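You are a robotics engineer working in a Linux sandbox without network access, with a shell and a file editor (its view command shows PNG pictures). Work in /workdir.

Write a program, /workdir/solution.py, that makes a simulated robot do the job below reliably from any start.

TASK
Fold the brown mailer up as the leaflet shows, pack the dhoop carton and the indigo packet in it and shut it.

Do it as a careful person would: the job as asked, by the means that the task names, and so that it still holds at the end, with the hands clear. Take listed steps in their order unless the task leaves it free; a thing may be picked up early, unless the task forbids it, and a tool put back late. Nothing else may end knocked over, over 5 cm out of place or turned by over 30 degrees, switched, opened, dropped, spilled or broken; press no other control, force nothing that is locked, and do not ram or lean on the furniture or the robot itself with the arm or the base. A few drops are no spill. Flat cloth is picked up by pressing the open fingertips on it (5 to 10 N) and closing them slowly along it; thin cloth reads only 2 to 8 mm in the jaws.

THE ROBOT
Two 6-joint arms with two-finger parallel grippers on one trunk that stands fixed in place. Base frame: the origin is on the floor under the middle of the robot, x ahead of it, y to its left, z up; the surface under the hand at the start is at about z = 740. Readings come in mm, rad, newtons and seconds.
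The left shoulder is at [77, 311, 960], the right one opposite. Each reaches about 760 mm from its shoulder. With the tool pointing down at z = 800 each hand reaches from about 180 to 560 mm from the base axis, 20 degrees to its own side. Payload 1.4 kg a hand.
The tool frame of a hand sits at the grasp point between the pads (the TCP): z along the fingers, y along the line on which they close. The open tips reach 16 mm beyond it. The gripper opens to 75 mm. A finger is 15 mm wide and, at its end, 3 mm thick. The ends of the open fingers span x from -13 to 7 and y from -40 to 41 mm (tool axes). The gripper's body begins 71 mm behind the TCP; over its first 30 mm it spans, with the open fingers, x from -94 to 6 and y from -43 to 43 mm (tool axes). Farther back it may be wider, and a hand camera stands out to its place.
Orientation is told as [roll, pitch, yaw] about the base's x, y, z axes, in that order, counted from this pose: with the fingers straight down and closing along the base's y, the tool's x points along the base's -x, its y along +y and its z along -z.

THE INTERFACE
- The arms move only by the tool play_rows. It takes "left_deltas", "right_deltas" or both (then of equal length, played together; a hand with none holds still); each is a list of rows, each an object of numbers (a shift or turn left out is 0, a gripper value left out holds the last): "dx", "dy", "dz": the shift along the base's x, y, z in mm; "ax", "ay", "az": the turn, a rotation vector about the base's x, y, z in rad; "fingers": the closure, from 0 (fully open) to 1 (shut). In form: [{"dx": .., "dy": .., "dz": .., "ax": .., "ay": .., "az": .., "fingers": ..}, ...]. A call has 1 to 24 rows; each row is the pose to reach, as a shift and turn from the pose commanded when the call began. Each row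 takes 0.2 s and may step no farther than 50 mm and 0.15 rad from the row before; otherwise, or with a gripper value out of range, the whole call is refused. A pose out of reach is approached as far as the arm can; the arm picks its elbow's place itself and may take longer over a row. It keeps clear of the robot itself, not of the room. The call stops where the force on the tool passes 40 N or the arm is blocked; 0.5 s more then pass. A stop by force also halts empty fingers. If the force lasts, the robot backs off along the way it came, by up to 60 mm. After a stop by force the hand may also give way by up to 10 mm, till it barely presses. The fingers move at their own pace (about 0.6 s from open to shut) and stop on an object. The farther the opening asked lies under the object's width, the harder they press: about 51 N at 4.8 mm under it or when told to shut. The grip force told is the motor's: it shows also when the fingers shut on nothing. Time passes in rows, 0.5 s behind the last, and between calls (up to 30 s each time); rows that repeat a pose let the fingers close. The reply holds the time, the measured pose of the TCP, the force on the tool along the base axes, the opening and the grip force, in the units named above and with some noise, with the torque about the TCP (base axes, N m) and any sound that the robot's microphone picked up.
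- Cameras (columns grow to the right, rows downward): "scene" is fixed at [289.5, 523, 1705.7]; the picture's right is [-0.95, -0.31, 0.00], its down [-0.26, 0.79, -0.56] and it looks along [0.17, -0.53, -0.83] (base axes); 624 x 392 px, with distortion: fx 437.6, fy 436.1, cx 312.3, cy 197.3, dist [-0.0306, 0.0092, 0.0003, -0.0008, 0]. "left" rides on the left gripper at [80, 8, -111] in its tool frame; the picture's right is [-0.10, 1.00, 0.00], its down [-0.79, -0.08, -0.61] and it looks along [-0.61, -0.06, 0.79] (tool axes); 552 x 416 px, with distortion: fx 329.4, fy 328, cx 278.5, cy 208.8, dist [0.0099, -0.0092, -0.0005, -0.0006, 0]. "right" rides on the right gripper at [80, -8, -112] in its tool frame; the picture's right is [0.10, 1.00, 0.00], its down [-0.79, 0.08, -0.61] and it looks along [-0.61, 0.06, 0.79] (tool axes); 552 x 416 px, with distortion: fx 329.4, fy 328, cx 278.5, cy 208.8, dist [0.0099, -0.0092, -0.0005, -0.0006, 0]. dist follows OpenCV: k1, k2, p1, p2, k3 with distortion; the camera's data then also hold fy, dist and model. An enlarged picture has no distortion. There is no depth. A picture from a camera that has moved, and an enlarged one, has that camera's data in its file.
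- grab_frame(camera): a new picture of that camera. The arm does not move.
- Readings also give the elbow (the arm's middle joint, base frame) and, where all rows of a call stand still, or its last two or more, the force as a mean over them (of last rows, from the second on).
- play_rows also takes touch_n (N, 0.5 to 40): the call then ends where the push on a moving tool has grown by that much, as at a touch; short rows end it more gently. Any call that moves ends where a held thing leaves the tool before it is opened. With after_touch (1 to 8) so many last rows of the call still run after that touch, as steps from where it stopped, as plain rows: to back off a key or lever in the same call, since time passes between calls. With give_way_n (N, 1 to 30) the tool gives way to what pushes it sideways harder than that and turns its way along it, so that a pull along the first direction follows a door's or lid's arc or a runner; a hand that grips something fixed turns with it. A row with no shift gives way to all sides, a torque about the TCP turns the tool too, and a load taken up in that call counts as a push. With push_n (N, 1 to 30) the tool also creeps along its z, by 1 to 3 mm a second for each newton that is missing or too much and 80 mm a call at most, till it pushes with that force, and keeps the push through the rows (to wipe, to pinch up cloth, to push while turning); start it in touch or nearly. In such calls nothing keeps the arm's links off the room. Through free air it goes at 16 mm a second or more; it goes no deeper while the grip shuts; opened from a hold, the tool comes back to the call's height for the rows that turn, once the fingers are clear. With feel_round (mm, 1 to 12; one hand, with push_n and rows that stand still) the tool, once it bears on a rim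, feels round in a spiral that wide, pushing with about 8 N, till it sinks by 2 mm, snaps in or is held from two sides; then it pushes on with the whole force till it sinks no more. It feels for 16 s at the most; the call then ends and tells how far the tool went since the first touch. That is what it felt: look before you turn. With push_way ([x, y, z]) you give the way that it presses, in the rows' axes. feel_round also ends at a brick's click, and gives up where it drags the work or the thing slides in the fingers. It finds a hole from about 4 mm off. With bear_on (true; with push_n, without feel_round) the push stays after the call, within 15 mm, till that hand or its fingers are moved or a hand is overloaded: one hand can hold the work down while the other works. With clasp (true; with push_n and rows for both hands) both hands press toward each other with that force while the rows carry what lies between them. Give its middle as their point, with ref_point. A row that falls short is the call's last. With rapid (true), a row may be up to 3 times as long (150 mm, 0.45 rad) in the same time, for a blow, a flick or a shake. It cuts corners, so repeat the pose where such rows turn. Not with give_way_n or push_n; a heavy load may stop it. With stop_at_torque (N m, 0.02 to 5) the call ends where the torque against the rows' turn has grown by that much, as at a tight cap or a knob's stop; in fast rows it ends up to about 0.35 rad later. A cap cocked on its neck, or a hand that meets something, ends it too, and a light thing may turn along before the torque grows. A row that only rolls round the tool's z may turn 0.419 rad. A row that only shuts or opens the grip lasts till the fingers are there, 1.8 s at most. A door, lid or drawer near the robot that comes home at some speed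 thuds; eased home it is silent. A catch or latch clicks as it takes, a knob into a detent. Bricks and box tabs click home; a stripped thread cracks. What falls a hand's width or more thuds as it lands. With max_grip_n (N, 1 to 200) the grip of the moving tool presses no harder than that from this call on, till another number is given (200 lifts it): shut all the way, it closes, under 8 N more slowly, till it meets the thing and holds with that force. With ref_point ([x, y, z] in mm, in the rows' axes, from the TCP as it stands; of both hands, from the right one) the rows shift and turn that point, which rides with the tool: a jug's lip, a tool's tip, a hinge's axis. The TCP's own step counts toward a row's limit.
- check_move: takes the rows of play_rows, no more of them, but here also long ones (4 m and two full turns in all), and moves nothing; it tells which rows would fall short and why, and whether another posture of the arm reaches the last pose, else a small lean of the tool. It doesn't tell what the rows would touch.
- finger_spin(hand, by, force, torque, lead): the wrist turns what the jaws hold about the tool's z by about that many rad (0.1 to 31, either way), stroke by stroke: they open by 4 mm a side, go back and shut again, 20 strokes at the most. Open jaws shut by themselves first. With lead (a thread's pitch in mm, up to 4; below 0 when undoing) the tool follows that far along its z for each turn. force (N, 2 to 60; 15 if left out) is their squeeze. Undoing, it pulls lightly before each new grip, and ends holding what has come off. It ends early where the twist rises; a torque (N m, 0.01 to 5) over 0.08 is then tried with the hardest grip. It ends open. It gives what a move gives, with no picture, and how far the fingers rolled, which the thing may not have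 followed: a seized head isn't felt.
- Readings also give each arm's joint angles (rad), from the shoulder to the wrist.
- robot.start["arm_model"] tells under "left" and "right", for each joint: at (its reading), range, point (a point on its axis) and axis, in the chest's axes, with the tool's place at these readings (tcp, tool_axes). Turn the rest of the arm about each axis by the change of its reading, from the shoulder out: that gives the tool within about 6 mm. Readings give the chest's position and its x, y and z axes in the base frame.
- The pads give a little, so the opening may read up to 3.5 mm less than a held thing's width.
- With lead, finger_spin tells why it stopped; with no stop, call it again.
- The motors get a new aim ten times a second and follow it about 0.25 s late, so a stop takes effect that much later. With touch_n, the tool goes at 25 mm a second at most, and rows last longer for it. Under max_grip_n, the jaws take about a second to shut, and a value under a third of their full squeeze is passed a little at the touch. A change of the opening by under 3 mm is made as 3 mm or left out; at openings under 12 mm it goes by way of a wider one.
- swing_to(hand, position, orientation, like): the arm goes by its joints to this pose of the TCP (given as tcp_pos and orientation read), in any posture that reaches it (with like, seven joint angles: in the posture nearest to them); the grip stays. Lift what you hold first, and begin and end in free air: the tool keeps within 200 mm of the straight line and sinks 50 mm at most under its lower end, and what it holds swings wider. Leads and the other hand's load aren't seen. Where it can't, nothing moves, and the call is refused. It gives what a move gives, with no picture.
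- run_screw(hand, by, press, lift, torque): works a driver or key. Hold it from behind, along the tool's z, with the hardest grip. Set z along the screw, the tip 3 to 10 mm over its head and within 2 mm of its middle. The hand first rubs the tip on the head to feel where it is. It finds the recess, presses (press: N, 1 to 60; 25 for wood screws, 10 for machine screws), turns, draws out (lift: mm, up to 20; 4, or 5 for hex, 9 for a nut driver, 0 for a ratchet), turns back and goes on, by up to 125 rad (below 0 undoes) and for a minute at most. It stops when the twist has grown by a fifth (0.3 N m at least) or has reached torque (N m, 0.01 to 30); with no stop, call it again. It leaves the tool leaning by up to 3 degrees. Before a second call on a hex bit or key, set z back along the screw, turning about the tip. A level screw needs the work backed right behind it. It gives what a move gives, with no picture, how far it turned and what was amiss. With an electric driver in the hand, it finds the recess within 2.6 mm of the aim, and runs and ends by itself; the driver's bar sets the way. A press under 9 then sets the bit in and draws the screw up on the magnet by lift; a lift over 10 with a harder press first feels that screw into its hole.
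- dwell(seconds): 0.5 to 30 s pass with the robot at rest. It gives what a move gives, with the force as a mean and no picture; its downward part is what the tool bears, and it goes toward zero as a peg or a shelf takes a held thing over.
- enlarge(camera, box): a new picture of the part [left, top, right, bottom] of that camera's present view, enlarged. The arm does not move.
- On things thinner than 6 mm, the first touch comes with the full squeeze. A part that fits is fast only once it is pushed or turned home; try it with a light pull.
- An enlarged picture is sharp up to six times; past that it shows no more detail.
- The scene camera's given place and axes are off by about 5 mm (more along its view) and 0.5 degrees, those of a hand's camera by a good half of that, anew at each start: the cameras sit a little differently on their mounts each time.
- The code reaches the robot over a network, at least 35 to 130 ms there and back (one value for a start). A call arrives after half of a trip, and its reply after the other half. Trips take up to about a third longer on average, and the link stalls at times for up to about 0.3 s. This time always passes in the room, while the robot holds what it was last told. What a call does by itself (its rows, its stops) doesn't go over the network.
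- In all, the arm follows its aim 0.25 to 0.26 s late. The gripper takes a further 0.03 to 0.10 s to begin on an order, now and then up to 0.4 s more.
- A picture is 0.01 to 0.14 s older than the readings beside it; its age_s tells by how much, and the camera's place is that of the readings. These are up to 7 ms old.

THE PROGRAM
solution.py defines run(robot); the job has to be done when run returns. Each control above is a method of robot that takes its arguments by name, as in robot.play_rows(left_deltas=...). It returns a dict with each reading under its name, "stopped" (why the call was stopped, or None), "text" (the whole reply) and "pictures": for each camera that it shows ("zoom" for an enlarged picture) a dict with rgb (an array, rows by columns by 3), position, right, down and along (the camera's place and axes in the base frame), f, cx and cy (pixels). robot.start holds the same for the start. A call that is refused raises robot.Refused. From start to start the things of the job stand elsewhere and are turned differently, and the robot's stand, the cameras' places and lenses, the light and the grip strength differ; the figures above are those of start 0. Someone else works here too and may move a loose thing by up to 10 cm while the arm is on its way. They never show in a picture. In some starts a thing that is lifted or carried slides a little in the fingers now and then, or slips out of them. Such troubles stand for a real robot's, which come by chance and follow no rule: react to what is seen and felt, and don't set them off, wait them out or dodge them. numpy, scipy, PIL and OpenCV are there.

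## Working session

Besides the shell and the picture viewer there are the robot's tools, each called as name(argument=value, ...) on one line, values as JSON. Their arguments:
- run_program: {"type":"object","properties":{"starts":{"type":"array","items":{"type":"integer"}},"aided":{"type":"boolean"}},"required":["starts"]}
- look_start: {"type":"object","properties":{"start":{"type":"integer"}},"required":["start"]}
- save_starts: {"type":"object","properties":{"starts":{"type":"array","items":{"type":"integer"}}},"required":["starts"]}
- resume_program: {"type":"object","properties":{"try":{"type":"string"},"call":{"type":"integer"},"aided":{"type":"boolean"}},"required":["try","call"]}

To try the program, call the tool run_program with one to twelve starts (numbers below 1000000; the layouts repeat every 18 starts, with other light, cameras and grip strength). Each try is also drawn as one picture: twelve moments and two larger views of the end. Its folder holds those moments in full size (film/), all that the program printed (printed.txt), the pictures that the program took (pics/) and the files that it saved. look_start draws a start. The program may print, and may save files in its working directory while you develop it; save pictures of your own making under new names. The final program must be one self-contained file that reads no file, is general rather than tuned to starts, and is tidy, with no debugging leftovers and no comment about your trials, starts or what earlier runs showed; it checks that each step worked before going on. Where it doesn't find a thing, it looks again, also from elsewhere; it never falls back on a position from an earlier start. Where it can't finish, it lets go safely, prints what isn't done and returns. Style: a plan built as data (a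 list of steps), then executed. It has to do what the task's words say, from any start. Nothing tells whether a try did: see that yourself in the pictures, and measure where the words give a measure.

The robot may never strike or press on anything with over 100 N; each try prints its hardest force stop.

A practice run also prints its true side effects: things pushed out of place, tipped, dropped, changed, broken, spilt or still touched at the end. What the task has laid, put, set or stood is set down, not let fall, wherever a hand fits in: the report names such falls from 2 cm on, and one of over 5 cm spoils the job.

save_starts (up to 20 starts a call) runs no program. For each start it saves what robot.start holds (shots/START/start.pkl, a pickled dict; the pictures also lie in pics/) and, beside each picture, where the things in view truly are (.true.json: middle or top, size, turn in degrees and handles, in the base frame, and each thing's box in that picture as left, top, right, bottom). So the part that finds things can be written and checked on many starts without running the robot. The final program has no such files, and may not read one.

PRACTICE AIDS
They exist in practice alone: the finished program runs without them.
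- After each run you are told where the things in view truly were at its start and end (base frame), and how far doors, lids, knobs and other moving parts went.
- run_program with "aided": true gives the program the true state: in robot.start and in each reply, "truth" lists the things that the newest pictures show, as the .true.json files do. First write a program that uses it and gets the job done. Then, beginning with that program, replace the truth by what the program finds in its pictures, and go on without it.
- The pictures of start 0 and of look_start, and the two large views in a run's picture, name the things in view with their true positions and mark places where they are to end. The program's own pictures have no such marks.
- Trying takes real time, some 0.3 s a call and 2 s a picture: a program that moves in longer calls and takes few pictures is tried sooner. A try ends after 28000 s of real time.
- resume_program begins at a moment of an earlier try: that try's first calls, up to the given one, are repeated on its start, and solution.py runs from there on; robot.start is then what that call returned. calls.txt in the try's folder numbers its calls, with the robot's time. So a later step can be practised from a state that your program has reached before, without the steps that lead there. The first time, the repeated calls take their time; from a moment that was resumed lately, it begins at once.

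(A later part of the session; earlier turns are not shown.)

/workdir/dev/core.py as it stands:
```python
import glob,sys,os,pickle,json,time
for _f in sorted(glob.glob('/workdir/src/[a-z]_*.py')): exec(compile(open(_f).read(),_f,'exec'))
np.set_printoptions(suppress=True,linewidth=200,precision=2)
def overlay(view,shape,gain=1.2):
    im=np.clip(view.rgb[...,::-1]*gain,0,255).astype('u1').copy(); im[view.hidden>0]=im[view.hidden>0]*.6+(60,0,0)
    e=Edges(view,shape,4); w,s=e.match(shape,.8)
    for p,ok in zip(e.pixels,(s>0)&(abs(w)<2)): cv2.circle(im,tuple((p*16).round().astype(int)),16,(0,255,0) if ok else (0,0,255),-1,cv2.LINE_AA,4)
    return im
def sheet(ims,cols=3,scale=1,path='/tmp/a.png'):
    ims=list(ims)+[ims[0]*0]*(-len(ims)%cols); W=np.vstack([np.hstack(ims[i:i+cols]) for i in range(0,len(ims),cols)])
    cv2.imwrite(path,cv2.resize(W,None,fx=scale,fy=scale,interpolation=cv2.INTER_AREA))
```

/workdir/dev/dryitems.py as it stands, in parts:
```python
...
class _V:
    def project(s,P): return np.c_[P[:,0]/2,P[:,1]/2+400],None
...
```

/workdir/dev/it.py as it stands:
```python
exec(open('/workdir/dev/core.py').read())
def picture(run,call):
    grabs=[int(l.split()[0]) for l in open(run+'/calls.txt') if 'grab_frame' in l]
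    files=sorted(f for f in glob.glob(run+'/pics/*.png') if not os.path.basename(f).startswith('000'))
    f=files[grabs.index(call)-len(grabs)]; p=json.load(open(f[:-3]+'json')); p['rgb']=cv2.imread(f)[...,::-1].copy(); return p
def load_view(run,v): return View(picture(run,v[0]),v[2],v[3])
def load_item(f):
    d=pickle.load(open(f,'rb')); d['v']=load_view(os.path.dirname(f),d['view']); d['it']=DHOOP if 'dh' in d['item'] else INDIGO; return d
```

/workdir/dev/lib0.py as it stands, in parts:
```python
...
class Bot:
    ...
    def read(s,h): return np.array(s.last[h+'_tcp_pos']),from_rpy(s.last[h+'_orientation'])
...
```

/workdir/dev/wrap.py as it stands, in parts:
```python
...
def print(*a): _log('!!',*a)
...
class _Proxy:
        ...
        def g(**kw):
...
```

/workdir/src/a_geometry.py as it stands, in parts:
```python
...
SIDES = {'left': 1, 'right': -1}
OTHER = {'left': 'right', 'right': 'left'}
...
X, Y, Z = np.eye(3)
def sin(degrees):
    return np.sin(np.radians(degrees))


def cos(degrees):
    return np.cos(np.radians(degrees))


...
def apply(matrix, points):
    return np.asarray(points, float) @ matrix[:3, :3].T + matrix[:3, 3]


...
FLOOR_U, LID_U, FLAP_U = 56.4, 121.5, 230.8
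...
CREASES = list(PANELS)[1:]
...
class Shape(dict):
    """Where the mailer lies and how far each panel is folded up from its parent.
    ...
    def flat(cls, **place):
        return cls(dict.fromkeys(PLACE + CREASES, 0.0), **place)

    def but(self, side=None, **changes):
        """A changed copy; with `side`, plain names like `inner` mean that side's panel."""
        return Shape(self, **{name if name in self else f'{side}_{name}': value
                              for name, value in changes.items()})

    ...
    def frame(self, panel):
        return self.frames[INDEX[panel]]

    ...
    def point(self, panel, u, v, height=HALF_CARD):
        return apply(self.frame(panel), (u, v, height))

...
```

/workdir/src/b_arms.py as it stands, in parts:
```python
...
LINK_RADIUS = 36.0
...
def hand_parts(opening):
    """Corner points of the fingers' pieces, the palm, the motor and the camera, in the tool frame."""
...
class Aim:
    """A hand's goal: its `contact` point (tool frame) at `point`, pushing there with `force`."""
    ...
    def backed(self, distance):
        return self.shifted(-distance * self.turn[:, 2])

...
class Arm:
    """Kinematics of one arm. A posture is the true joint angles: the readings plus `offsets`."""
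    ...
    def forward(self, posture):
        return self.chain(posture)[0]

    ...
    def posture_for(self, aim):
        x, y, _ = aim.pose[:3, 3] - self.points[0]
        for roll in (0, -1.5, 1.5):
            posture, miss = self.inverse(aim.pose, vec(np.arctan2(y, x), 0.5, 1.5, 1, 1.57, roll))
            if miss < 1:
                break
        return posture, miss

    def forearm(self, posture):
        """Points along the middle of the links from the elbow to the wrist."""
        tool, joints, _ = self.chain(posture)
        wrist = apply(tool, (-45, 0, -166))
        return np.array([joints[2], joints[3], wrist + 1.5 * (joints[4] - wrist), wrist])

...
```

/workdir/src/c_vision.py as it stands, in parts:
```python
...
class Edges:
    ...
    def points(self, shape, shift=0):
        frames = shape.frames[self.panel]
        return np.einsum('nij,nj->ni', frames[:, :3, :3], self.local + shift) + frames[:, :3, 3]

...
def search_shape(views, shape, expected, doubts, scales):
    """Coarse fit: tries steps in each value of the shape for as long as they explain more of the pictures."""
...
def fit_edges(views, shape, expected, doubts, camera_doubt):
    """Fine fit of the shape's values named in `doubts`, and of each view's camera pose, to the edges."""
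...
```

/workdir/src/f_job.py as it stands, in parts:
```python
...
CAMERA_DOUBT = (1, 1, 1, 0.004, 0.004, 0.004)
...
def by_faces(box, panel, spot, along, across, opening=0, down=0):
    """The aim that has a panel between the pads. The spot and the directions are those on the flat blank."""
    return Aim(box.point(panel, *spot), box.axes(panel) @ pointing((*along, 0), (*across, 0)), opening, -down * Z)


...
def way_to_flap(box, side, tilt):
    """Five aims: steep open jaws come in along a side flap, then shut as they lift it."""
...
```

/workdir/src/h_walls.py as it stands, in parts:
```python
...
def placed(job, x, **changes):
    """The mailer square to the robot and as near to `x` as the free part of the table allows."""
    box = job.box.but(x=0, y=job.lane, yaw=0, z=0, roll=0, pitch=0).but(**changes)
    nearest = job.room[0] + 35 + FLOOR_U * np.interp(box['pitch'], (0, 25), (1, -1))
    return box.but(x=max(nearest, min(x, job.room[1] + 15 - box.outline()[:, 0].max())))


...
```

```bash
cd /workdir && sed -n '/^class View/,$p' src/c_vision.py
```

```text
class View:
    """A picture without distortion or colour cast, its camera's pose, and what the robot hides in it."""

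    def __init__(self, picture, camera, robot_parts):
        self.camera = camera
        self.focal = vec(picture['f'], picture.get('fy', picture['f']))
        self.centre = vec(picture['cx'], picture['cy'])
        lens = np.vstack([np.column_stack([np.diag(self.focal), self.centre]), Z])
        rgb = cv2.undistort(picture['rgb'], lens, np.array(picture.get('dist', [0.0] * 5)))
        rgb = cv2.GaussianBlur(rgb.astype(np.float32), (0, 0), 0.7)
        self.hidden = self.robot_mask(rgb, robot_parts)
        self.rgb = rgb = rgb / self.colour_cast(rgb)
        red, green, blue = np.moveaxis(rgb, 2, 0)
        self.light = np.log(red + green + 10)
        self.warmth = red - blue
        saturation = self.warmth / (red + blue + 6)
        hue = (green - blue) / np.maximum(self.warmth, 1)
        self.card = (ramp(saturation, 0.1, 0.2) * ramp(saturation, 0.66, 0.56)
                     * ramp(hue, 0.3, 0.38) * ramp(hue, 0.8, 0.7))
        grid = np.stack(np.meshgrid(np.arange(3, rgb.shape[1], 6), np.arange(3, rgb.shape[0], 6)), -1).reshape(-1, 2)
        grid = grid[self.hidden[grid[:, 1], grid[:, 0]] == 0]
        self.grid = self.rays(grid), self.card[grid[:, 1], grid[:, 0]], self.light[grid[:, 1], grid[:, 0]]

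    def robot_mask(self, rgb, parts):
        mask = np.zeros(rgb.shape[:2], np.float32)
        for part in parts:
            pixels, depth = self.project(part)
            if depth.min() > 5:
                cv2.fillConvexPoly(mask, cv2.convexHull(pixels.clip(-5000, 5000).astype(np.int32)), 1)
        near = cv2.dilate(mask, np.ones((31, 31)))
        black = (rgb.max(axis=2) < 70) & (np.ptp(rgb, axis=2) < 12)
        return cv2.dilate(np.maximum(mask, near * black), np.ones((7, 7)))

    def colour_cast(self, rgb):
        """The tint of the grey table."""
        colours = rgb[::4, ::4][self.hidden[::4, ::4] == 0]
        grey = colours[(np.ptp(colours, axis=1) < 0.3 * colours.max(axis=1)) & (colours[:, 0] < 1.12 * colours[:, 2])
                       & (colours.min(axis=1) > 50) & (colours.max(axis=1) < 235)]
        if len(grey) < 200:
            return np.ones(3, np.float32)
        return np.median(grey / grey.mean(axis=1, keepdims=True), axis=0)

    def project(self, points):
        local = (points - self.camera[:3, 3]) @ self.camera[:3, :3]
        return local[:, :2] / np.maximum(local[:, 2:], 1) * self.focal + self.centre, local[:, 2]

    def rays(self, pixels):
        return np.column_stack([(pixels - self.centre) / self.focal, np.ones(len(pixels))])

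    def on_level(self, pixels, height):
        rays = self.rays(pixels) @ self.camera[:3, :3].T
        return self.camera[:3, 3] + rays * (height - self.camera[2, 3]) / np.minimum(rays[:, 2:], -0.01)

    def panels_hit(self, shape, rays):
        """The nearest panel along each ray, or -1."""
        seen_from = np.linalg.inv(shape.frames) @ self.camera
        eyes, ways = seen_from[:, :3, 3:], seen_from[:, :3, :3] @ rays.T
        faces = np.where(eyes[:, 2] > HALF_CARD, 2 * HALF_CARD, 0)
        depth = (faces - eyes[:, 2]) / np.where(np.abs(ways[:, 2]) < 1e-6, 1e-6, ways[:, 2])
        u, v = (((eyes[:, k] + depth * ways[:, k] - BLANK_CORNER[k]) / BLANK_CELL + 0.5)
                .clip(0, BLANK_MAP.shape[1 - k] - 1).astype(int) for k in (0, 1))
        depth[(BLANK_MAP[v, u] != np.arange(len(PANELS))[:, None]) | (depth < 0)] = np.inf
        return np.where(np.isfinite(depth.min(axis=0)), depth.argmin(axis=0), -1)

    def shades(self, shape):
        """The panel under each grid point, and the mean brightness of each panel."""
        rays, card, light = self.grid
        panels = self.panels_hit(shape, rays)
        sums, counts = (np.bincount(panels + 1, values, len(PANELS) + 1)[1:] for values in (card * light, card))
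        return panels, np.where(counts > 2, sums / (counts + 1e-6), np.nan)

    def mismatch(self, shape):
        """How many grid points the shape leaves unexplained: card beside it, or no even card on it."""
        _, card, light = self.grid
        panels, shades = self.shades(shape)
        uneven = np.nan_to_num(np.minimum(((light - shades[panels]) / 0.35) ** 2, 1), nan=0.5)
        return np.where(panels < 0, card, 1 - card + 0.6 * card * uneven).sum()


class Edges:
    """The edges of a shape that should show in a view, and how strongly the picture has one nearby."""

    def __init__(self, view, shape, reach):
        self.view = view
        self.panel, crease = BLANK_EDGES[:, [0, 5]].T.astype(int)
        outward = np.column_stack([BLANK_EDGES[:, 3:5], np.zeros(len(crease))])
        facings = np.sign((np.linalg.inv(shape.frames) @ view.camera[:, 3])[:, 2] - HALF_CARD)
        faces, facing = shape.frames[:, :3, 2] * facings[:, None], facings[self.panel]
        folds = np.array([0] + [shape[name] for name in CREASES] + [0])[crease].clip(-110, 110)
        mitre = facing * HALF_CARD * np.tan(np.radians(folds) / 2)
        self.local = np.column_stack([BLANK_EDGES[:, 1:3], HALF_CARD * (1 + facing)]) - outward * mitre[:, None]

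        pixels, depth = view.project(self.points(shape))
        along, out = (view.project(self.points(shape, way))[0] - pixels for way in (np.cross(outward, Z), outward))
        along /= np.linalg.norm(along, axis=1, keepdims=True) + 1e-9
        normal = along[:, ::-1] * (1, -1)
        normal *= np.sign((normal * out).sum(axis=1, keepdims=True))
        inside, outside = (view.panels_hit(shape, view.rays(pixels + k * normal)) for k in (-2.5, 3.5))
        shades = view.shades(shape)[1]
        contrast = np.nan_to_num(shades[self.panel] - shades[outside])
        contrast[(faces[self.panel] * faces[outside]).sum(axis=1) > 0.88] = 0
        shows = ((depth > 30) & (inside == self.panel) & ((outside < 0) | (np.abs(contrast) > 0.15))
                 & (sample(view.hidden, pixels[:, None] + normal[:, None] * [[-4], [0], [4]], 1).max(axis=1) < 0.1))

        self.panel, self.local = self.panel[shows], self.local[shows]
        self.pixels, self.normal = pixels[shows], normal[shows]
        self.offsets = np.arange(-reach, reach + 0.1, 0.5)
        self.strength = np.zeros((0, len(self.offsets)))
        if shows.any():
            self.strength = self.edge_strength(along[shows], outside[shows] < 0, np.sign(contrast[shows]))

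    def points(self, shape, shift=0):
        frames = shape.frames[self.panel]
        return np.einsum('nij,nj->ni', frames[:, :3, :3], self.local + shift) + frames[:, :3, 3]

    def edge_strength(self, along, outline, polarity):
        def profile(image, shift):
            line = self.pixels[:, None] + self.normal[:, None] * (self.offsets + shift)[:, None]
            return sum(sample(image, line + k * along[:, None]) for k in (-1.5, 0, 1.5)) / 3

        view = self.view
        card_in, card_out = profile(view.card, -3), profile(view.card, 4)
        warmth = (profile(view.warmth, -1) - profile(view.warmth, 1)) / (np.abs(profile(view.warmth, -3)) + 10)
        light = (profile(view.light, -1) - profile(view.light, 1)) * polarity[:, None]
        strength = np.where(outline[:, None], 2 * warmth * (1 - card_out), 4 * light * card_out) * card_in
        clear = 1 - np.maximum(profile(view.hidden, -3), profile(view.hidden, 3))
        return np.tanh(np.maximum(strength, 0)) * clear

    def positions(self, shape):
        """How far along its normal each point has moved in the picture."""
        return ((self.view.project(self.points(shape))[0] - self.pixels) * self.normal).sum(axis=1)

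    def match(self, shape, spread):
        """For each point, the way to the likeliest edge in the picture, and that edge's strength."""
        positions = self.positions(shape)
        peaks = (self.strength >= np.roll(self.strength, 1, 1)) & (self.strength > np.roll(self.strength, -1, 1))
        peaks[:, [0, -1]] = False
        score = self.strength * peaks / (1 + ((self.offsets - positions[:, None]) / (2 * spread)) ** 2)
        rows, best = np.arange(len(score)), score.argmax(axis=1).clip(1, len(self.offsets) - 2)
        before, at, after = (self.strength[rows, best + k] for k in (-1, 0, 1))
        fine = 0.25 * np.clip((before - after) / np.minimum(before - 2 * at + after, -1e-6), -1, 1)
        return self.offsets[best] + fine - positions, at * peaks[rows, best] * (at > 0.15)

    def camera_slopes(self, shape):
        """The points' motion along their normals for a shift and a turn of the camera."""
        points = self.points(shape)
        pixels = self.view.project(points)[0]
        shift = np.column_stack([((self.view.project(points - axis * 0.1)[0] - pixels) * self.normal).sum(axis=1) * 10
                                 for axis in (X, Y, Z)])
        return np.hstack([shift, np.cross(points - self.view.camera[:3, 3], shift)])


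def scan_table(views, shape, reach):
    """The shape, shifted by up to `reach` and turned, where it explains the pictures best."""
    shifts = np.arange(-reach, reach + 1, 40)
    trials = (shape.but(x=shape['x'] + x, y=shape['y'] + y, yaw=shape['yaw'] + yaw)
              for x, y, yaw in product(shifts, shifts, range(-40, 41, 20)))
    return min(trials, key=lambda trial: sum(view.mismatch(trial) for view in views))


def search_shape(views, shape, expected, doubts, scales):
    """Coarse fit: tries steps in each value of the shape for as long as they explain more of the pictures."""
    def cost(trial):
        straying = sum(np.log1p(((trial[name] - expected[name]) / doubt) ** 2) for name, doubt in doubts.items())
        return sum(view.mismatch(trial) for view in views) + 1.5 * straying

    loose = [name for name, doubt in doubts.items() if doubt > 2]
    moves = [{name: 0.5 if name in ('yaw', 'roll') else 1} for name in loose]
    moves += [{PANELS[name].parent: 1, name: -1} for name in loose if name in PANELS and PANELS[name].parent in loose]
    best = cost(shape)
    for scale, move, sign in product(scales, moves, (1, -1)):
        for _ in range(4):
            trial = shape.but(**{name: shape[name] + sign * scale * share for name, share in move.items()})
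            if (value := cost(trial)) >= best:
                break
            shape, best = trial, value
    return shape, best


@dataclass
class Fit:
    shape: Shape
    quality: float             # the share of the expected edge points that were found
    seen: np.ndarray           # the number of edge points found on each panel
    information: np.ndarray    # what the pictures alone tell about the values that were fitted


def fit_edges(views, shape, expected, doubts, camera_doubt):
    """Fine fit of the shape's values named in `doubts`, and of each view's camera pose, to the edges."""
    names, given = list(doubts), [view.camera for view in views]
    prior = np.r_[[doubts[name] for name in names], np.tile(camera_doubt, len(views))] ** -2.0
    for reach, spread in ((16, 6), (10, 3), (6, 1.5), (4, 0.8)):
        all_edges = [Edges(view, shape, reach) for view in views]
        for _ in range(3):
            trials = [shape.but(**{name: shape[name] + 0.01}) for name in names]
            information, pull = np.zeros((len(prior),) * 2), np.zeros(len(prior))
            found = []
            for k, edges in enumerate(all_edges):
                ways, strength = edges.match(shape, spread)
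                positions = edges.positions(shape)
                slopes = np.zeros((len(ways), len(prior)))
                for column, trial in enumerate(trials):
                    slopes[:, column] = (edges.positions(trial) - positions) * 100
                slopes[:, len(names) + 6 * k:][:, :6] = edges.camera_slopes(shape)
                weights = strength / (1 + (ways / spread) ** 2) / (2 * spread) ** 2
                information += slopes.T @ (slopes * weights[:, None])
                pull += slopes.T @ (weights * ways)
                found.append(edges.panel[(strength > 0) & (np.abs(ways) < 2)])
            strayed = np.concatenate([[shape[name] - expected[name] for name in names],
                                      *(difference(view.camera, camera) for view, camera in zip(views, given))])
            step = np.linalg.solve(information + np.diag(prior), pull - prior * strayed)
            shape = shape.but(**{name: shape[name] + change for name, change in zip(names, step)})
            for view, twist in zip(views, step[len(names):].reshape(-1, 6)):
                view.camera = nudged(view.camera, twist)
    seen = np.bincount(np.concatenate(found), minlength=len(PANELS))
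    return Fit(shape, seen.sum() / (10 + sum(len(edges.panel) for edges in all_edges)), seen, information)
```

```bash
cd /workdir && cat > dev/clampfit.py <<'E'
exec(open('/workdir/dev/it.py').read())
S=[]
for f in sorted(glob.glob('runs/08*/look*.pkl')):
    d=pickle.load(open(f,'rb'))
    if 'hold_walls_upright' in d['where'] and d['holds'] and d['truth'] and 'front' in d['doubts']: S.append((f,d))
def fit(views,exp,doubts,cd=CAMERA_DOUBT,search=True):
    doubts=dict(x=10,y=10,yaw=4)|{n:8 for n in CREASES if exp[n]}|doubts
    s=search_shape(views,exp,exp,doubts,(16,8,4,2))[0] if search else exp
    return fit_edges([copy(v) for v in views],s,exp,doubts,cd).shape
R={}
for f,d in S:
    run=os.path.dirname(f); V={v[1]:load_view(run,v) for v in d['views']}; exp=Shape(d['expected']); t=d['truth']; free=[V[OTHER[d['holds'][0]]]]; both=list(V.values()); fb=dict(front=5,back=5)
    r=dict(A=Shape(d['got']),B=fit(free,exp,fb),C=fit(both,exp,fb|dict(x=1,yaw=1)),D=fit(free,exp,fb|dict(x=1,yaw=1)),E=fit(both,exp,fb,(3,3,3,.015,.015,.015)),F=fit(free,exp,fb,search=False))
    for k,s in r.items(): R.setdefault(k,[]).append((s['front']-t['front'],s['back']-t['back']))
    print(f[5:-4],'%.1f %.1f'%(t['front'],t['back']),*['%s %+.1f %+.1f'%(k,*v[-1]) for k,v in R.items()]) if '080' not in f else 0
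for k,v in R.items(): print(k,np.mean(v,0),np.std(v,0),np.abs(v).max(0))
E
OMP_NUM_THREADS=1 python3 dev/clampfit.py
```

```text
081_start5/look0196 88.5 88.6 A +0.6 +0.1 B +0.5 +0.1 C +0.5 +0.1 D +0.5 +0.1 E +0.7 -0.0 F +0.5 +0.1
084_start19/look0234 86.8 86.6 A +1.3 -0.1 B +1.1 -0.1 C +1.3 -0.1 D +1.2 -0.1 E +1.4 -0.1 F +1.1 -0.1
084_start20/look0217 88.1 86.6 A +1.1 -0.1 B +1.0 -0.2 C +1.2 -0.2 D +1.2 -0.2 E +1.2 -0.1 F +0.6 -0.1
084_start22/look0200 86.2 85.6 A -0.4 -0.1 B -0.6 -0.2 C -0.1 -0.2 D +1.4 -0.3 E +1.1 -0.0 F +1.3 -0.2
084_start22/look0217 86.5 89.2 A -1.7 -0.1 B -1.6 -0.1 C +1.0 -0.2 D +1.2 -0.2 E -0.4 +0.2 F +1.0 -0.2
084_start22/look0234 89.0 88.7 A +0.8 -0.1 B +0.9 -0.1 C +0.7 -0.1 D +1.2 -0.1 E +0.7 -0.0 F +0.5 -0.1
084_start22/look0248 89.1 85.8 A +1.0 -0.1 B +1.0 -0.1 C +1.1 -0.1 D +1.1 -0.1 E +1.2 -0.1 F +0.9 -0.1
084_start22/look0263 87.4 88.5 A +0.4 +0.0 B -2.7 -0.1 C +0.9 -0.1 D +0.8 -0.1 E +0.8 +0.0 F +0.6 -0.0
084_start24/look0206 87.2 87.3 A +0.9 +0.4 B +0.9 +0.4 C +0.9 +0.4 D +1.0 +0.3 E +0.8 +0.4 F +0.9 +0.4
084_start24/look0252 87.9 87.6 A +1.0 +0.3 B +0.8 +0.3 C +1.0 +0.3 D +0.9 +0.3 E +0.9 +0.1 F +0.8 +0.3
088_start27/look0238 86.0 87.8 A +2.3 -0.1 B +2.1 -0.1 C +2.0 -0.0 D +1.3 -0.1 E +2.2 +0.0 F +2.2 -0.1
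088_start28/look0214 83.7 87.5 A +5.9 -0.3 B -1.5 -0.1 C +5.6 -0.2 D -1.4 -0.2 E +6.3 -0.3 F +1.7 -0.2
088_start28/look0293 84.6 87.0 A +5.4 -0.0 B +5.3 -0.0 C +5.1 +0.1 D +5.1 -0.0 E +5.4 +0.2 F +1.6 -0.0
088_start28/look0310 83.8 85.8 A +5.8 -0.1 B +5.7 -0.1 C +5.4 +0.0 D +5.5 -0.1 E +5.7 +0.3 F +1.7 -0.1
088_start31/look0219 85.6 87.3 A +2.0 -0.1 B +1.7 -0.1 C +2.0 -0.1 D +1.9 -0.1 E +1.8 +0.0 F +1.6 -0.1
088_start32/look0200 86.5 86.1 A +1.7 +0.1 B +1.6 -0.0 C +1.7 -0.0 D +1.7 -0.1 E +1.7 -0.2 F +1.6 -0.0
A [ 1.13 -0.18] [1.89 0.58] [5.9  2.64]
B [ 0.88 -0.09] [1.68 0.4 ] [5.69 1.99]
C [ 1.12 -0.19] [1.78 0.58] [5.65 2.58]
D [ 1.18 -0.11] [1.33 0.42] [5.48 2.07]
E [1.26 0.06] [1.83 0.15] [6.29 0.4 ]
F [ 0.84 -0.09] [0.89 0.4 ] [2.93 1.98]
```

```bash
cd /workdir && cat > /tmp/s.py <<'E'
exec(open('/workdir/dev/it.py').read())
f='runs/088_start28/look0310.pkl'; d=pickle.load(open(f,'rb')); V={v[1]:load_view('runs/088_start28',v) for v in d['views']}
v=V['left']; g=Shape(d['got']); t=Shape(d['truth'])
px=v.project(g.point('floor',0,0)[None])[0][0].astype(int)
def crop(im): return cv2.resize(im[max(0,px[1]-125):px[1]+75,max(0,px[0]-110):px[0]+110],None,fx=2.4,fy=2.4,interpolation=cv2.INTER_CUBIC)
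sheet([crop(np.clip(v.rgb[...,::-1]*1.2,0,255).astype('u1')),crop(overlay(v,g))],2)
print(apply(np.linalg.inv(g.ground),v.camera[:3,3]))
E
python3 /tmp/s.py
```

```text
[-74.37 174.34 303.69]
```

View /tmp/a.png

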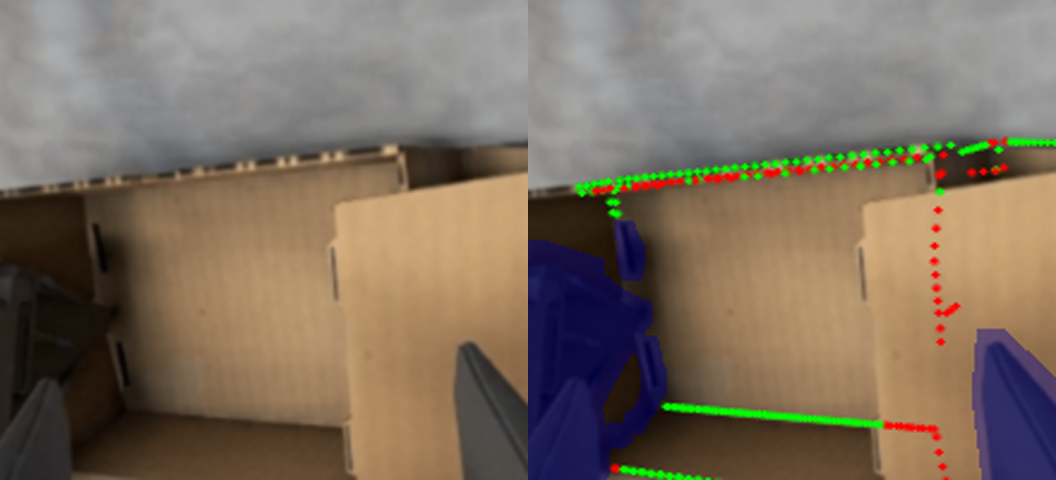

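```bash
cd /workdir && cat > /tmp/s.py <<'E'
exec(open('/workdir/dev/core.py').read())
import types
st=pickle.load(open('shots/10/start.pkl','rb')); A={h:Arm(h,st) for h in SIDES}
q=np.radians([-12,-1,147,32,61,10]); T=A['right'].forward(q); P=apply(T,np.vstack(hand_parts(75))); r=np.hypot(*(P[:,:2]-A['right'].points[0,:2]).T); i=r.argmin(); print('column',r[i],P[i],i,A['right'].points[:2])
def info(h,aim):
    q,m=A[h].posture_for(aim); P=np.vstack([apply(aim.pose,np.vstack(hand_parts(40))),A[h].forearm(q)-LINK_RADIUS]); mm=np.degrees(np.minimum(q-A[h].low,A[h].high-q))
    return mm.min()-m, np.maximum(P[:,0]-164,P[:,2]-862).min(), P[:,2].min()-740
for room,lane in (((135,572),-50),((160,660),0),((300,760),0)):
  job=types.SimpleNamespace(box=Shape.flat(x=300),room=room,lane=lane)
  for tilt in (15,10,5,0):
    box=placed(job,340); out=[]
    for h in SIDES:
        way=way_to_flap(box.but(h,inner=30),h,tilt); hold=np.linalg.inv(box.frame('floor'))@way[-1].pose
        path=[placed(job,340-1.6*a,pitch=a,back=a) for a in np.linspace(0,68,8)]+[placed(job, x, pitch=a, back=a) for x,a in ((275, 56), (345, 45))]
        aims=[Aim((t:=b.frame('floor')@hold)[:3,3],t[:3,:3]) for b in path]
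        out.append((h[0],np.min([info(h,a) for a in way],0).round(),np.min([info(h,a) for a in aims],0).round()))
    print(room,tilt,round(box['x']),*[x for o in out for x in o])
E
python3 /tmp/s.py; OMP_NUM_THREADS=1 python3 dev/dry2.py 11 0 j=front_wall "j=the front wall" -v | cut -c1-200 | grep -v "put (" | head -40
```

```text
column 70.78477447407265 [ 130.56 -293.54  945.76] 92 [[  60.08 -300.12  919.  ]
 [  72.97 -315.43  959.9 ]]
(135, 572) 15 299 l [26. 12.  0.] [ 4. 12. 15.] r [28. 12.  0.] [ 1. 12. 15.]
(135, 572) 10 299 l [31. 21.  0.] [-11.  21.   8.] r [33. 21.  0.] [-24.  21.   8.]
(135, 572) 5 299 l [36. 31.  1.] [-47.  31.   0.] r [38. 31.  1.] [-58.  31.   0.]
(135, 572) 0 299 l [42. 42.  1.] [-92.  42.  -9.] r [43. 42.  1.] [-99.  42. -12.]
(160, 660) 15 340 l [36. 53.  0.] [ 3. 53. 15.] r [36. 53.  0.] [ 3. 53. 15.]
(160, 660) 10 340 l [41. 62.  0.] [-15.  62.   8.] r [41. 62.  0.] [-15.  62.   8.]
(160, 660) 5 340 l [47. 72.  1.] [-49.  72.   0.] r [47. 72.  1.] [-49.  72.   0.]
(160, 660) 0 340 l [49. 83.  1.] [-101.   83.  -11.] r [49. 83.  1.] [-104.   83.  -11.]
(300, 760) 15 391 l [ 49. 104.   0.] [-54.  71.  15.] r [ 49. 104.   0.] [-54.  71.  15.]
(300, 760) 10 391 l [ 55. 113.   0.] [-115.   81.    8.] r [ 55. 113.   0.] [-116.   81.    8.]
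(300, 760) 5 391 l [ 51. 123.   1.] [-181.   92.    0.] r [ 51. 123.   1.] [-196.   92.    0.]
(300, 760) 0 391 l [ 44. 134.   1.] [-190.  103.   -7.] r [ 44. 134.   1.] [-196.  103.   -7.]
69 fold up t l j4 76..76 j5 64..64 j6 14..14 d0 r j4 77..77 j5 65..65 j6 11..11 d0
70 fold up t l j4 70..73 j5 58..62 j6 13..14 d3
71 fold up t l j4 75..87 j5 59..60 j6 7..10 d6
72 fold up t l j4 -33..81 j5 62..108 j6 -49..5 d13
73 fold up t l j4 -33..-33 j5 104..104 j6 -49..-49 d0
74 fold up t l j4 -31..2 j5 67..103 j6 -49..-40 d6 r j4 6..76 j5 66..70 j6 10..13 d10
75 fold up t l j4 9..77 j5 37..62 j6 -60..-42 d11
77 fold up t l j4 -4..64 j5 39..69 j6 -56..-41 d14
78 fold up t l j4 -4..-4 j5 69..69 j6 -41..-41 d0
79 fold up t l j4 3..11 j5 67..68 j6 -46..-43 d8
80 fold up t l j4 15..61 j5 59..66 j6 -41..26 d5
56 fold up t l j4 64..64 j5 61..61 j6 21..21 d0 r j4 69..69 j5 67..67 j6 6..6 d0
57 fold up t l j4 57..61 j5 55..59 j6 19..20 d3
58 fold up t l j4 60..73 j5 56..58 j6 12..17 d7
59 fold up t l j4 -28..68 j5 60..121 j6 -41..10 d11
60 fold up t l j4 -28..-28 j5 115..115 j6 -41..-41 d0
61 fold up t l j4 -26..-1 j5 70..114 j6 -40..-31 d6 r j4 6..68 j5 68..68 j6 6..6 d8
62 fold up t l j4 5..66 j5 35..65 j6 -51..-34 d9
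64 fold up t l j4 -6..54 j5 38..74 j6 -47..-34 d12
65 fold up t l j4 -6..-6 j5 74..74 j6 -34..-34 d0
66 fold up t l j4 1..8 j5 71..73 j6 -37..-35 d8
67 fold up t l j4 11..56 j5 59..71 j6 -33..34 d5
--- 11: 291 calls 
  raise the side flaps: [play_once shelf l 5 @39]
  crease the back wall: [play_once shelf l 3 @53] [play_once shelf r 4 @53]
  fold up the front wall: [play_once shelf l 1 @61]
--- 0: 297 calls 
  fold up the front wall: [play_once lim lj4 1 @71]
```

```bash
cd /workdir && cat > /tmp/s.py <<'E'
exec(open('/workdir/dev/core.py').read())
import types
st=pickle.load(open('shots/10/start.pkl','rb')); A={h:Arm(h,st) for h in SIDES}
def info(h,aim,w=5):
    q,m=A[h].posture_for(aim); P=np.vstack([apply(aim.pose,np.vstack(hand_parts(w))),A[h].forearm(q)-LINK_RADIUS]); mm=np.degrees(np.minimum(q-A[h].low,A[h].high-q)); d=np.stack([P[:,0]-164,P[:,2]-862]); s=np.linalg.norm(d.clip(min=0),axis=0)+d.max(0).clip(max=0)
    return '%3.0f/%3.0f(%2d)'%(mm.min()-m, s.min(), s.argmin())
job=types.SimpleNamespace(box=Shape.flat(x=300),room=(135,566),lane=-50)
for a in (36,50):
  def by_wall(box, opening=0, down=0): return by_faces(box, 'front', (-FLOOR_U - 54, 36), (cos(a), -sin(a)), Y[:2], opening, down)
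  for pitch in (55,45,34,22,11,0):
    print(a,pitch,round(placed(job,345,pitch=pitch,back=max(pitch,30))['x']),*[info('left',by_wall(placed(job,345,front=f,pitch=pitch,back=max(pitch,30)))) for f in (0,22,44,66,88)],'| approach',info('left',by_wall(placed(job,345,pitch=pitch,back=max(pitch,30))).backed(70),52))
E
python3 /tmp/s.py
```

```text
36 55 293  32/ 38(69)  47/ 79(69)  56/118(69)  32/136(11)  -7/148(11) | approach  29/ 53(31)
36 45 293  24/  5(69)  37/ 41(69)  53/ 81(69)  49/115(11)  22/128(11) | approach  20/ 14(15)
36 34 293  20/-27(68)  28/  0(69)  41/ 40(69)  58/ 79(69)  41/108(11) | approach  14/-22(47)
36 22 295  10/-61(65)  22/-26(68)  30/  2(69)  44/ 39(69)  50/ 79(69) | approach -368/-73(63)
36 11 306 -341/-136(98)  21/-52(65)  24/-19(68)  35/ 19(68)  52/ 58(69) | approach -371/-114(61)
36 0 324 -267/-152(80) -327/-125(98)  22/-40(65)  30/  4(65)  44/ 54(68) | approach -223/-155(99)
50 55 293  21/ 38(69)  35/ 74(69)  47/111(69)  33/132(93)  21/149(11) | approach  15/ 42(47)
50 45 293  14/  2(68)  25/ 37(69)  40/ 74(69)  40/106(93)  26/126(93) | approach   4/  7(31)
50 34 293   9/-21(68)  16/  5(68)  29/ 35(69)  44/ 72(69)  33/102(93) | approach -18/-33(47)
50 22 295 -101/-59(65)  11/-24(68)  19/  0(68)  32/ 36(69)  41/ 73(69) | approach -123/-66(76)
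50 11 306 -271/-139(98) -37/-48(65)  14/-10(68)  24/ 20(68)  39/ 56(69) | approach -198/-142(98)
50 0 324 -226/-145(97) -336/-115(98)   4/-39(65)  20/ 10(65)  33/ 55(68) | approach -148/-152(80)
```

```bash
cd /workdir && sed -n '/fold in the right back ear call/,/fold the left side wall call/p' runs/088_start31/log.txt | cut -c1-190 | head -16; sed -n '/see that the dhoop carton is out of the way call/,/raise the side/p' runs/088_start27/log.txt | cut -c1-150 | head -14; sed -n '/pack the indigo packet call/,/fold the wings/p' runs/088_start32/log.txt | cut -c1-150 | head -14
```

```text
== fold in the right back ear call 154 t=321 real 537
 look 162 fold_ear q0.89 n639 err[0.1 -2.1 0.4] 384,11,-0 y2.8 p0 r0 F=83 B=78 L=-38 lfe=87 lbe=86 lt=5(-5) li=59(+7)
   spy wait 385,11,1 y2.9 p-0 r1 F=83 B=88 L=-38 lfe=87 lbe=86 lo=-3 lt=7 li=60 rbe=145
 look 174 fold_ear q0.90 n672 err[0.2 -2.4 0.3] 385,11,-0 y2.9 p-0 r0 F=83 B=78 L=-38 lfe=87 lbe=86 lt=5(-5) li=59(+7) rbe=86(-4)
== fold in the right front ear call 174 t=367 real 637
!! fold in the right front ear: the right hand holds 0.0 mm
 look 186 take_stock q0.86 n804 err[0.4 -0.8 0.1] 382,2,-0 y3.5 p0 r0 F=81 L=-38(-3) lfe=87 lbe=86 lo=0(+3) lt=2(-8) li=32 rbe=86(-4) ro=1
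 look 192 fold_ear q0.88 n544 err[-0.4 -2.0 0.2] 382,-1,-0 y3.4 p0 r-0 F=81 B=75 L=-38(-3) lfe=87 lbe=86 lt=6(-6) li=61(+4) rbe=86(-4)
   spy wait 383,-2,1 y3.5 p0 r1 F=86 B=75 lfe=87 lbe=86 lo=-3 lt=8 li=62 rfe=145 rbe=86 ri=34
 look 204 fold_ear q0.89 n648 err[0.1 -1.3 0.2] 383,-2,-0 y3.5 p-0 r0 F=83 B=75 lfe=87 lbe=86 lt=6(-6) li=61(+6) rfe=86 rbe=86(-4)
== fold the left side wall call 204 t=431 real 747
== see that the dhoop carton is out of the way call 38 t=65 real 59
 item 40 find_item/find_in_view dhoop none true [233.0, 365.0, 749.0] y153.0 t0
 item 42 find_item/find_in_view dhoop none true [233.0, 365.0, 749.0] y153.0 t0
 item 44 find_item/find_in_view dhoop none true [233.0, 365.0, 749.0] y153.0 t0
 item 46 find_item/find_in_view dhoop none true [233.0, 365.0, 749.0] y153.0 t0
 item 48 find_item/find_in_view dhoop none true [233.0, 365.0, 749.0] y153.0 t0
 item 50 find_item/find_in_view dhoop 230,364 y153 true [233.0, 365.0, 749.0] y153.0 t0
 item 58 pick_up/find_in_view dhoop 230,365 y153 true [233.0, 365.0, 749.0] y153.0 t0
!! see that the dhoop carton is out of the way: the left hand holds 0.2 mm
 look 70 take_stock q0.95 n348 err[0.4 -0.2 -0.1] 350,30,-0 y-19.3 p-0 r-0 li=0(+4)
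== see that the indigo packet is out of the way call 70 t=112 real 101
 item 72 find_item/find_in_view indig none true [222.0, -254.0, 751.0] y40.0 t0
 item 74 find_item/find_in_view indig none true [222.0, -254.0, 751.0] y40.0 t0
 item 76 find_item/find_in_view indig none true [222.0, -254.0, 751.0] y40.0 t0
== pack the indigo packet call 336 t=658 real 1216
 item 338 find_item/find_in_view indig 488,-300 y103 true [491.0, -297.0, 751.0] y-77.0 t0
 item 340 pick_up/find_in_view indig 489,-298 y104 true [491.0, -297.0, 751.0] y-77.0 t0
  >> 345 lay_in/play_once stopped in row 3 (right hand): the held thing left the tool; the commanded pose is now the measured one
!! pack the indigo packet: the right hand holds 9.7 mm
 look 354 take_stock q0.89 n655 err[1.9 0.7 0.4] 395,1,-0 y-0.2 p0 r0 L=-38(-5) lfe=90(-3) lo=90 lt=90 li=89 rfe=90(-4) rbe=90 ro=90 rt=93(-4) ri=86(+
 look 357 pack/lies_inside q0.89 n658 err[2.1 0.6 0.4] 395,1,-0 y-0.2 p0 r0 L=-38(-5) lfe=90(-3) lo=90 lt=90 li=89 rfe=90(-4) rbe=90 ro=90 rt=93(-4) r
 inside 359 indig 0.00 true [  87. -299.   11.] y-76.0 t0
 inside 361 indig 0.00 true [  87. -299.   11.] y-76.0 t0
 inside 363 indig 0.00 true [  87. -299.   11.] y-76.0 t0
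 inside 365 indig 0.00 true [  87. -299.   11.] y-76.0 t0
 item 367 find_item/find_in_view indig 483,-302 y104 true [486.0, -298.0, 751.0] y-76.0 t0
 item 369 pick_up/find_in_view indig 484,-299 y104 true [486.0, -298.0, 751.0] y-76.0 t0
 look 376 pack/lay_in q0.89 n313 err[2.5 -2.1 0.3] 395,1,-0 y-0.2 p0 r0 L=-38(-5) lfe=90(-5) lo=90 lt=90 li=89 rfe=90(-4) rbe=90 ro=90 rt=93(-5) ri=86
```

```bash
cd /workdir && ./ev 088_start31 174 183 | cut -c1-130; ./ev 088_start31 193 196 right | cut -c1-130; ./ev 088_start27 58 64 left; grep -m2 "pack the dhoop\| item .* dhoop .*y-\?[0-9]* true" <(sed -n '/pack the dhoop/,$p' runs/088_start27/log.txt) | cut -c1-120; grep " cal" runs/088_start31/log.txt | cut -c1-260
```

```text
175 t371.6 l [377,192,780] F[0,0,1] w2.0 g52 r [342,-123,865] F[2,0,0] w30.4 g0 
176 t372.8 l [377,192,780] F[0,0,2] w2.0 g52 r [346,-121,812] F[-2,-2,13] w30.4 g0 
177 t373.8 l [377,192,780] F[0,1,2] w2.0 g52 r [348,-122,798] F[0,0,3] w0.0 g40 
178 t374.9 l [377,192,781] F[-1,0,0] w2.0 g52 r [349,-121,798] F[1,0,2] w0.0 g40 
179 t376.3 l [377,192,780] F[1,0,0] w24.2 g0 r [349,-121,798] F[1,-1,4] w0.0 g40 
180 t377.3 l [377,192,780] F[0,1,0] w24.2 g0 r [348,-121,798] F[0,0,1] w0.0 g40 
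181 t378.7 l [377,192,780] F[0,-1,-1] w24.2 g0 r [349,-121,798] F[-1,0,0] w24.2 g0 
182 t381.6 l [367,223,941] F[0,0,0] w24.2 g0 r [349,-120,798] F[-1,0,0] w24.2 g0 
183 t384.4 l [367,223,941] F[0,0,-1] w24.2 g0 r [346,-123,966] F[1,1,0] w24.2 g0 
193 t402.0 r [336,-134,865] F[1,0,0] w30.0 g0 
194 t403.3 r [342,-133,793] F[0,0,1] w30.0 g0 
195 t404.3 r [342,-134,790] F[-1,-1,0] w2.0 g52 
196 t409.6 r [348,-60,795] F[1,2,1] w2.0 g52 
59 t92.1 l [247,355,804] F[-3,0,2] w75.0 g0 
60 t93.9 l [236,361,760] F[1,0,0] w75.0 g0 
61 t95.0 l [234,363,758] F[0,0,1] w75.0 g0 
62 t101.8 l [233,364,757] F[0,0,0] w0.2 g0 
63 t102.8 l [233,364,757] F[-1,1,1] w0.2 g0 
64 t104.1 l [233,364,757] F[0,0,0] w24.2 g0 
== pack the dhoop carton call 352 t=682 real 1230
 item 354 find_item/find_in_view dhoop 212,281 y158 true [217.0, 279.0, 749.0] y158.0 t0
== find the blank call 0 t=0 real 0
 cal 18 [1.9, 1.6, 1.8, 1.5, 1.8, 2.6, 2.2, 1.6, 2.5, 1.6, 2.0, 1.2, 4.2, 1.6, 3.0, 2.4, 2.6, 0.4] {'left': [-1.1, -0.4, 1.1, 1.6, -2.0, -0.7], 'right': [-0.7, 0.3, 0.5, -0.2, -1.1, -5.2]} 399,64,0 y11.6 p0 r0 
== see that the dhoop carton is out of the way call 38 t=67 real 60
== see that the indigo packet is out of the way call 61 t=102 real 95
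== raise the side flaps call 63 t=104 real 97
== bring the blank to the work place call 76 t=123 real 120
== crease the back wall call 85 t=138 real 143
== fold up the front wall call 92 t=162 real 192
== fold up the back wall call 107 t=200 real 284
== fold in the left back ear call 124 t=246 real 373
== fold in the left front ear call 142 t=288 real 456
== fold in the right back ear call 154 t=321 real 537
== fold in the right front ear call 174 t=367 real 637
== fold the left side wall call 204 t=431 real 747
== fold the right side wall call 270 t=550 real 1010
== bring the mailer to the middle call 323 t=650 real 1217
== pack the dhoop carton call 323 t=650 real 1217
== pack the indigo packet call 345 t=691 real 1267
== fold the wings call 368 t=732 real 1318
== shut the lid call 387 t=780 real 1434
```

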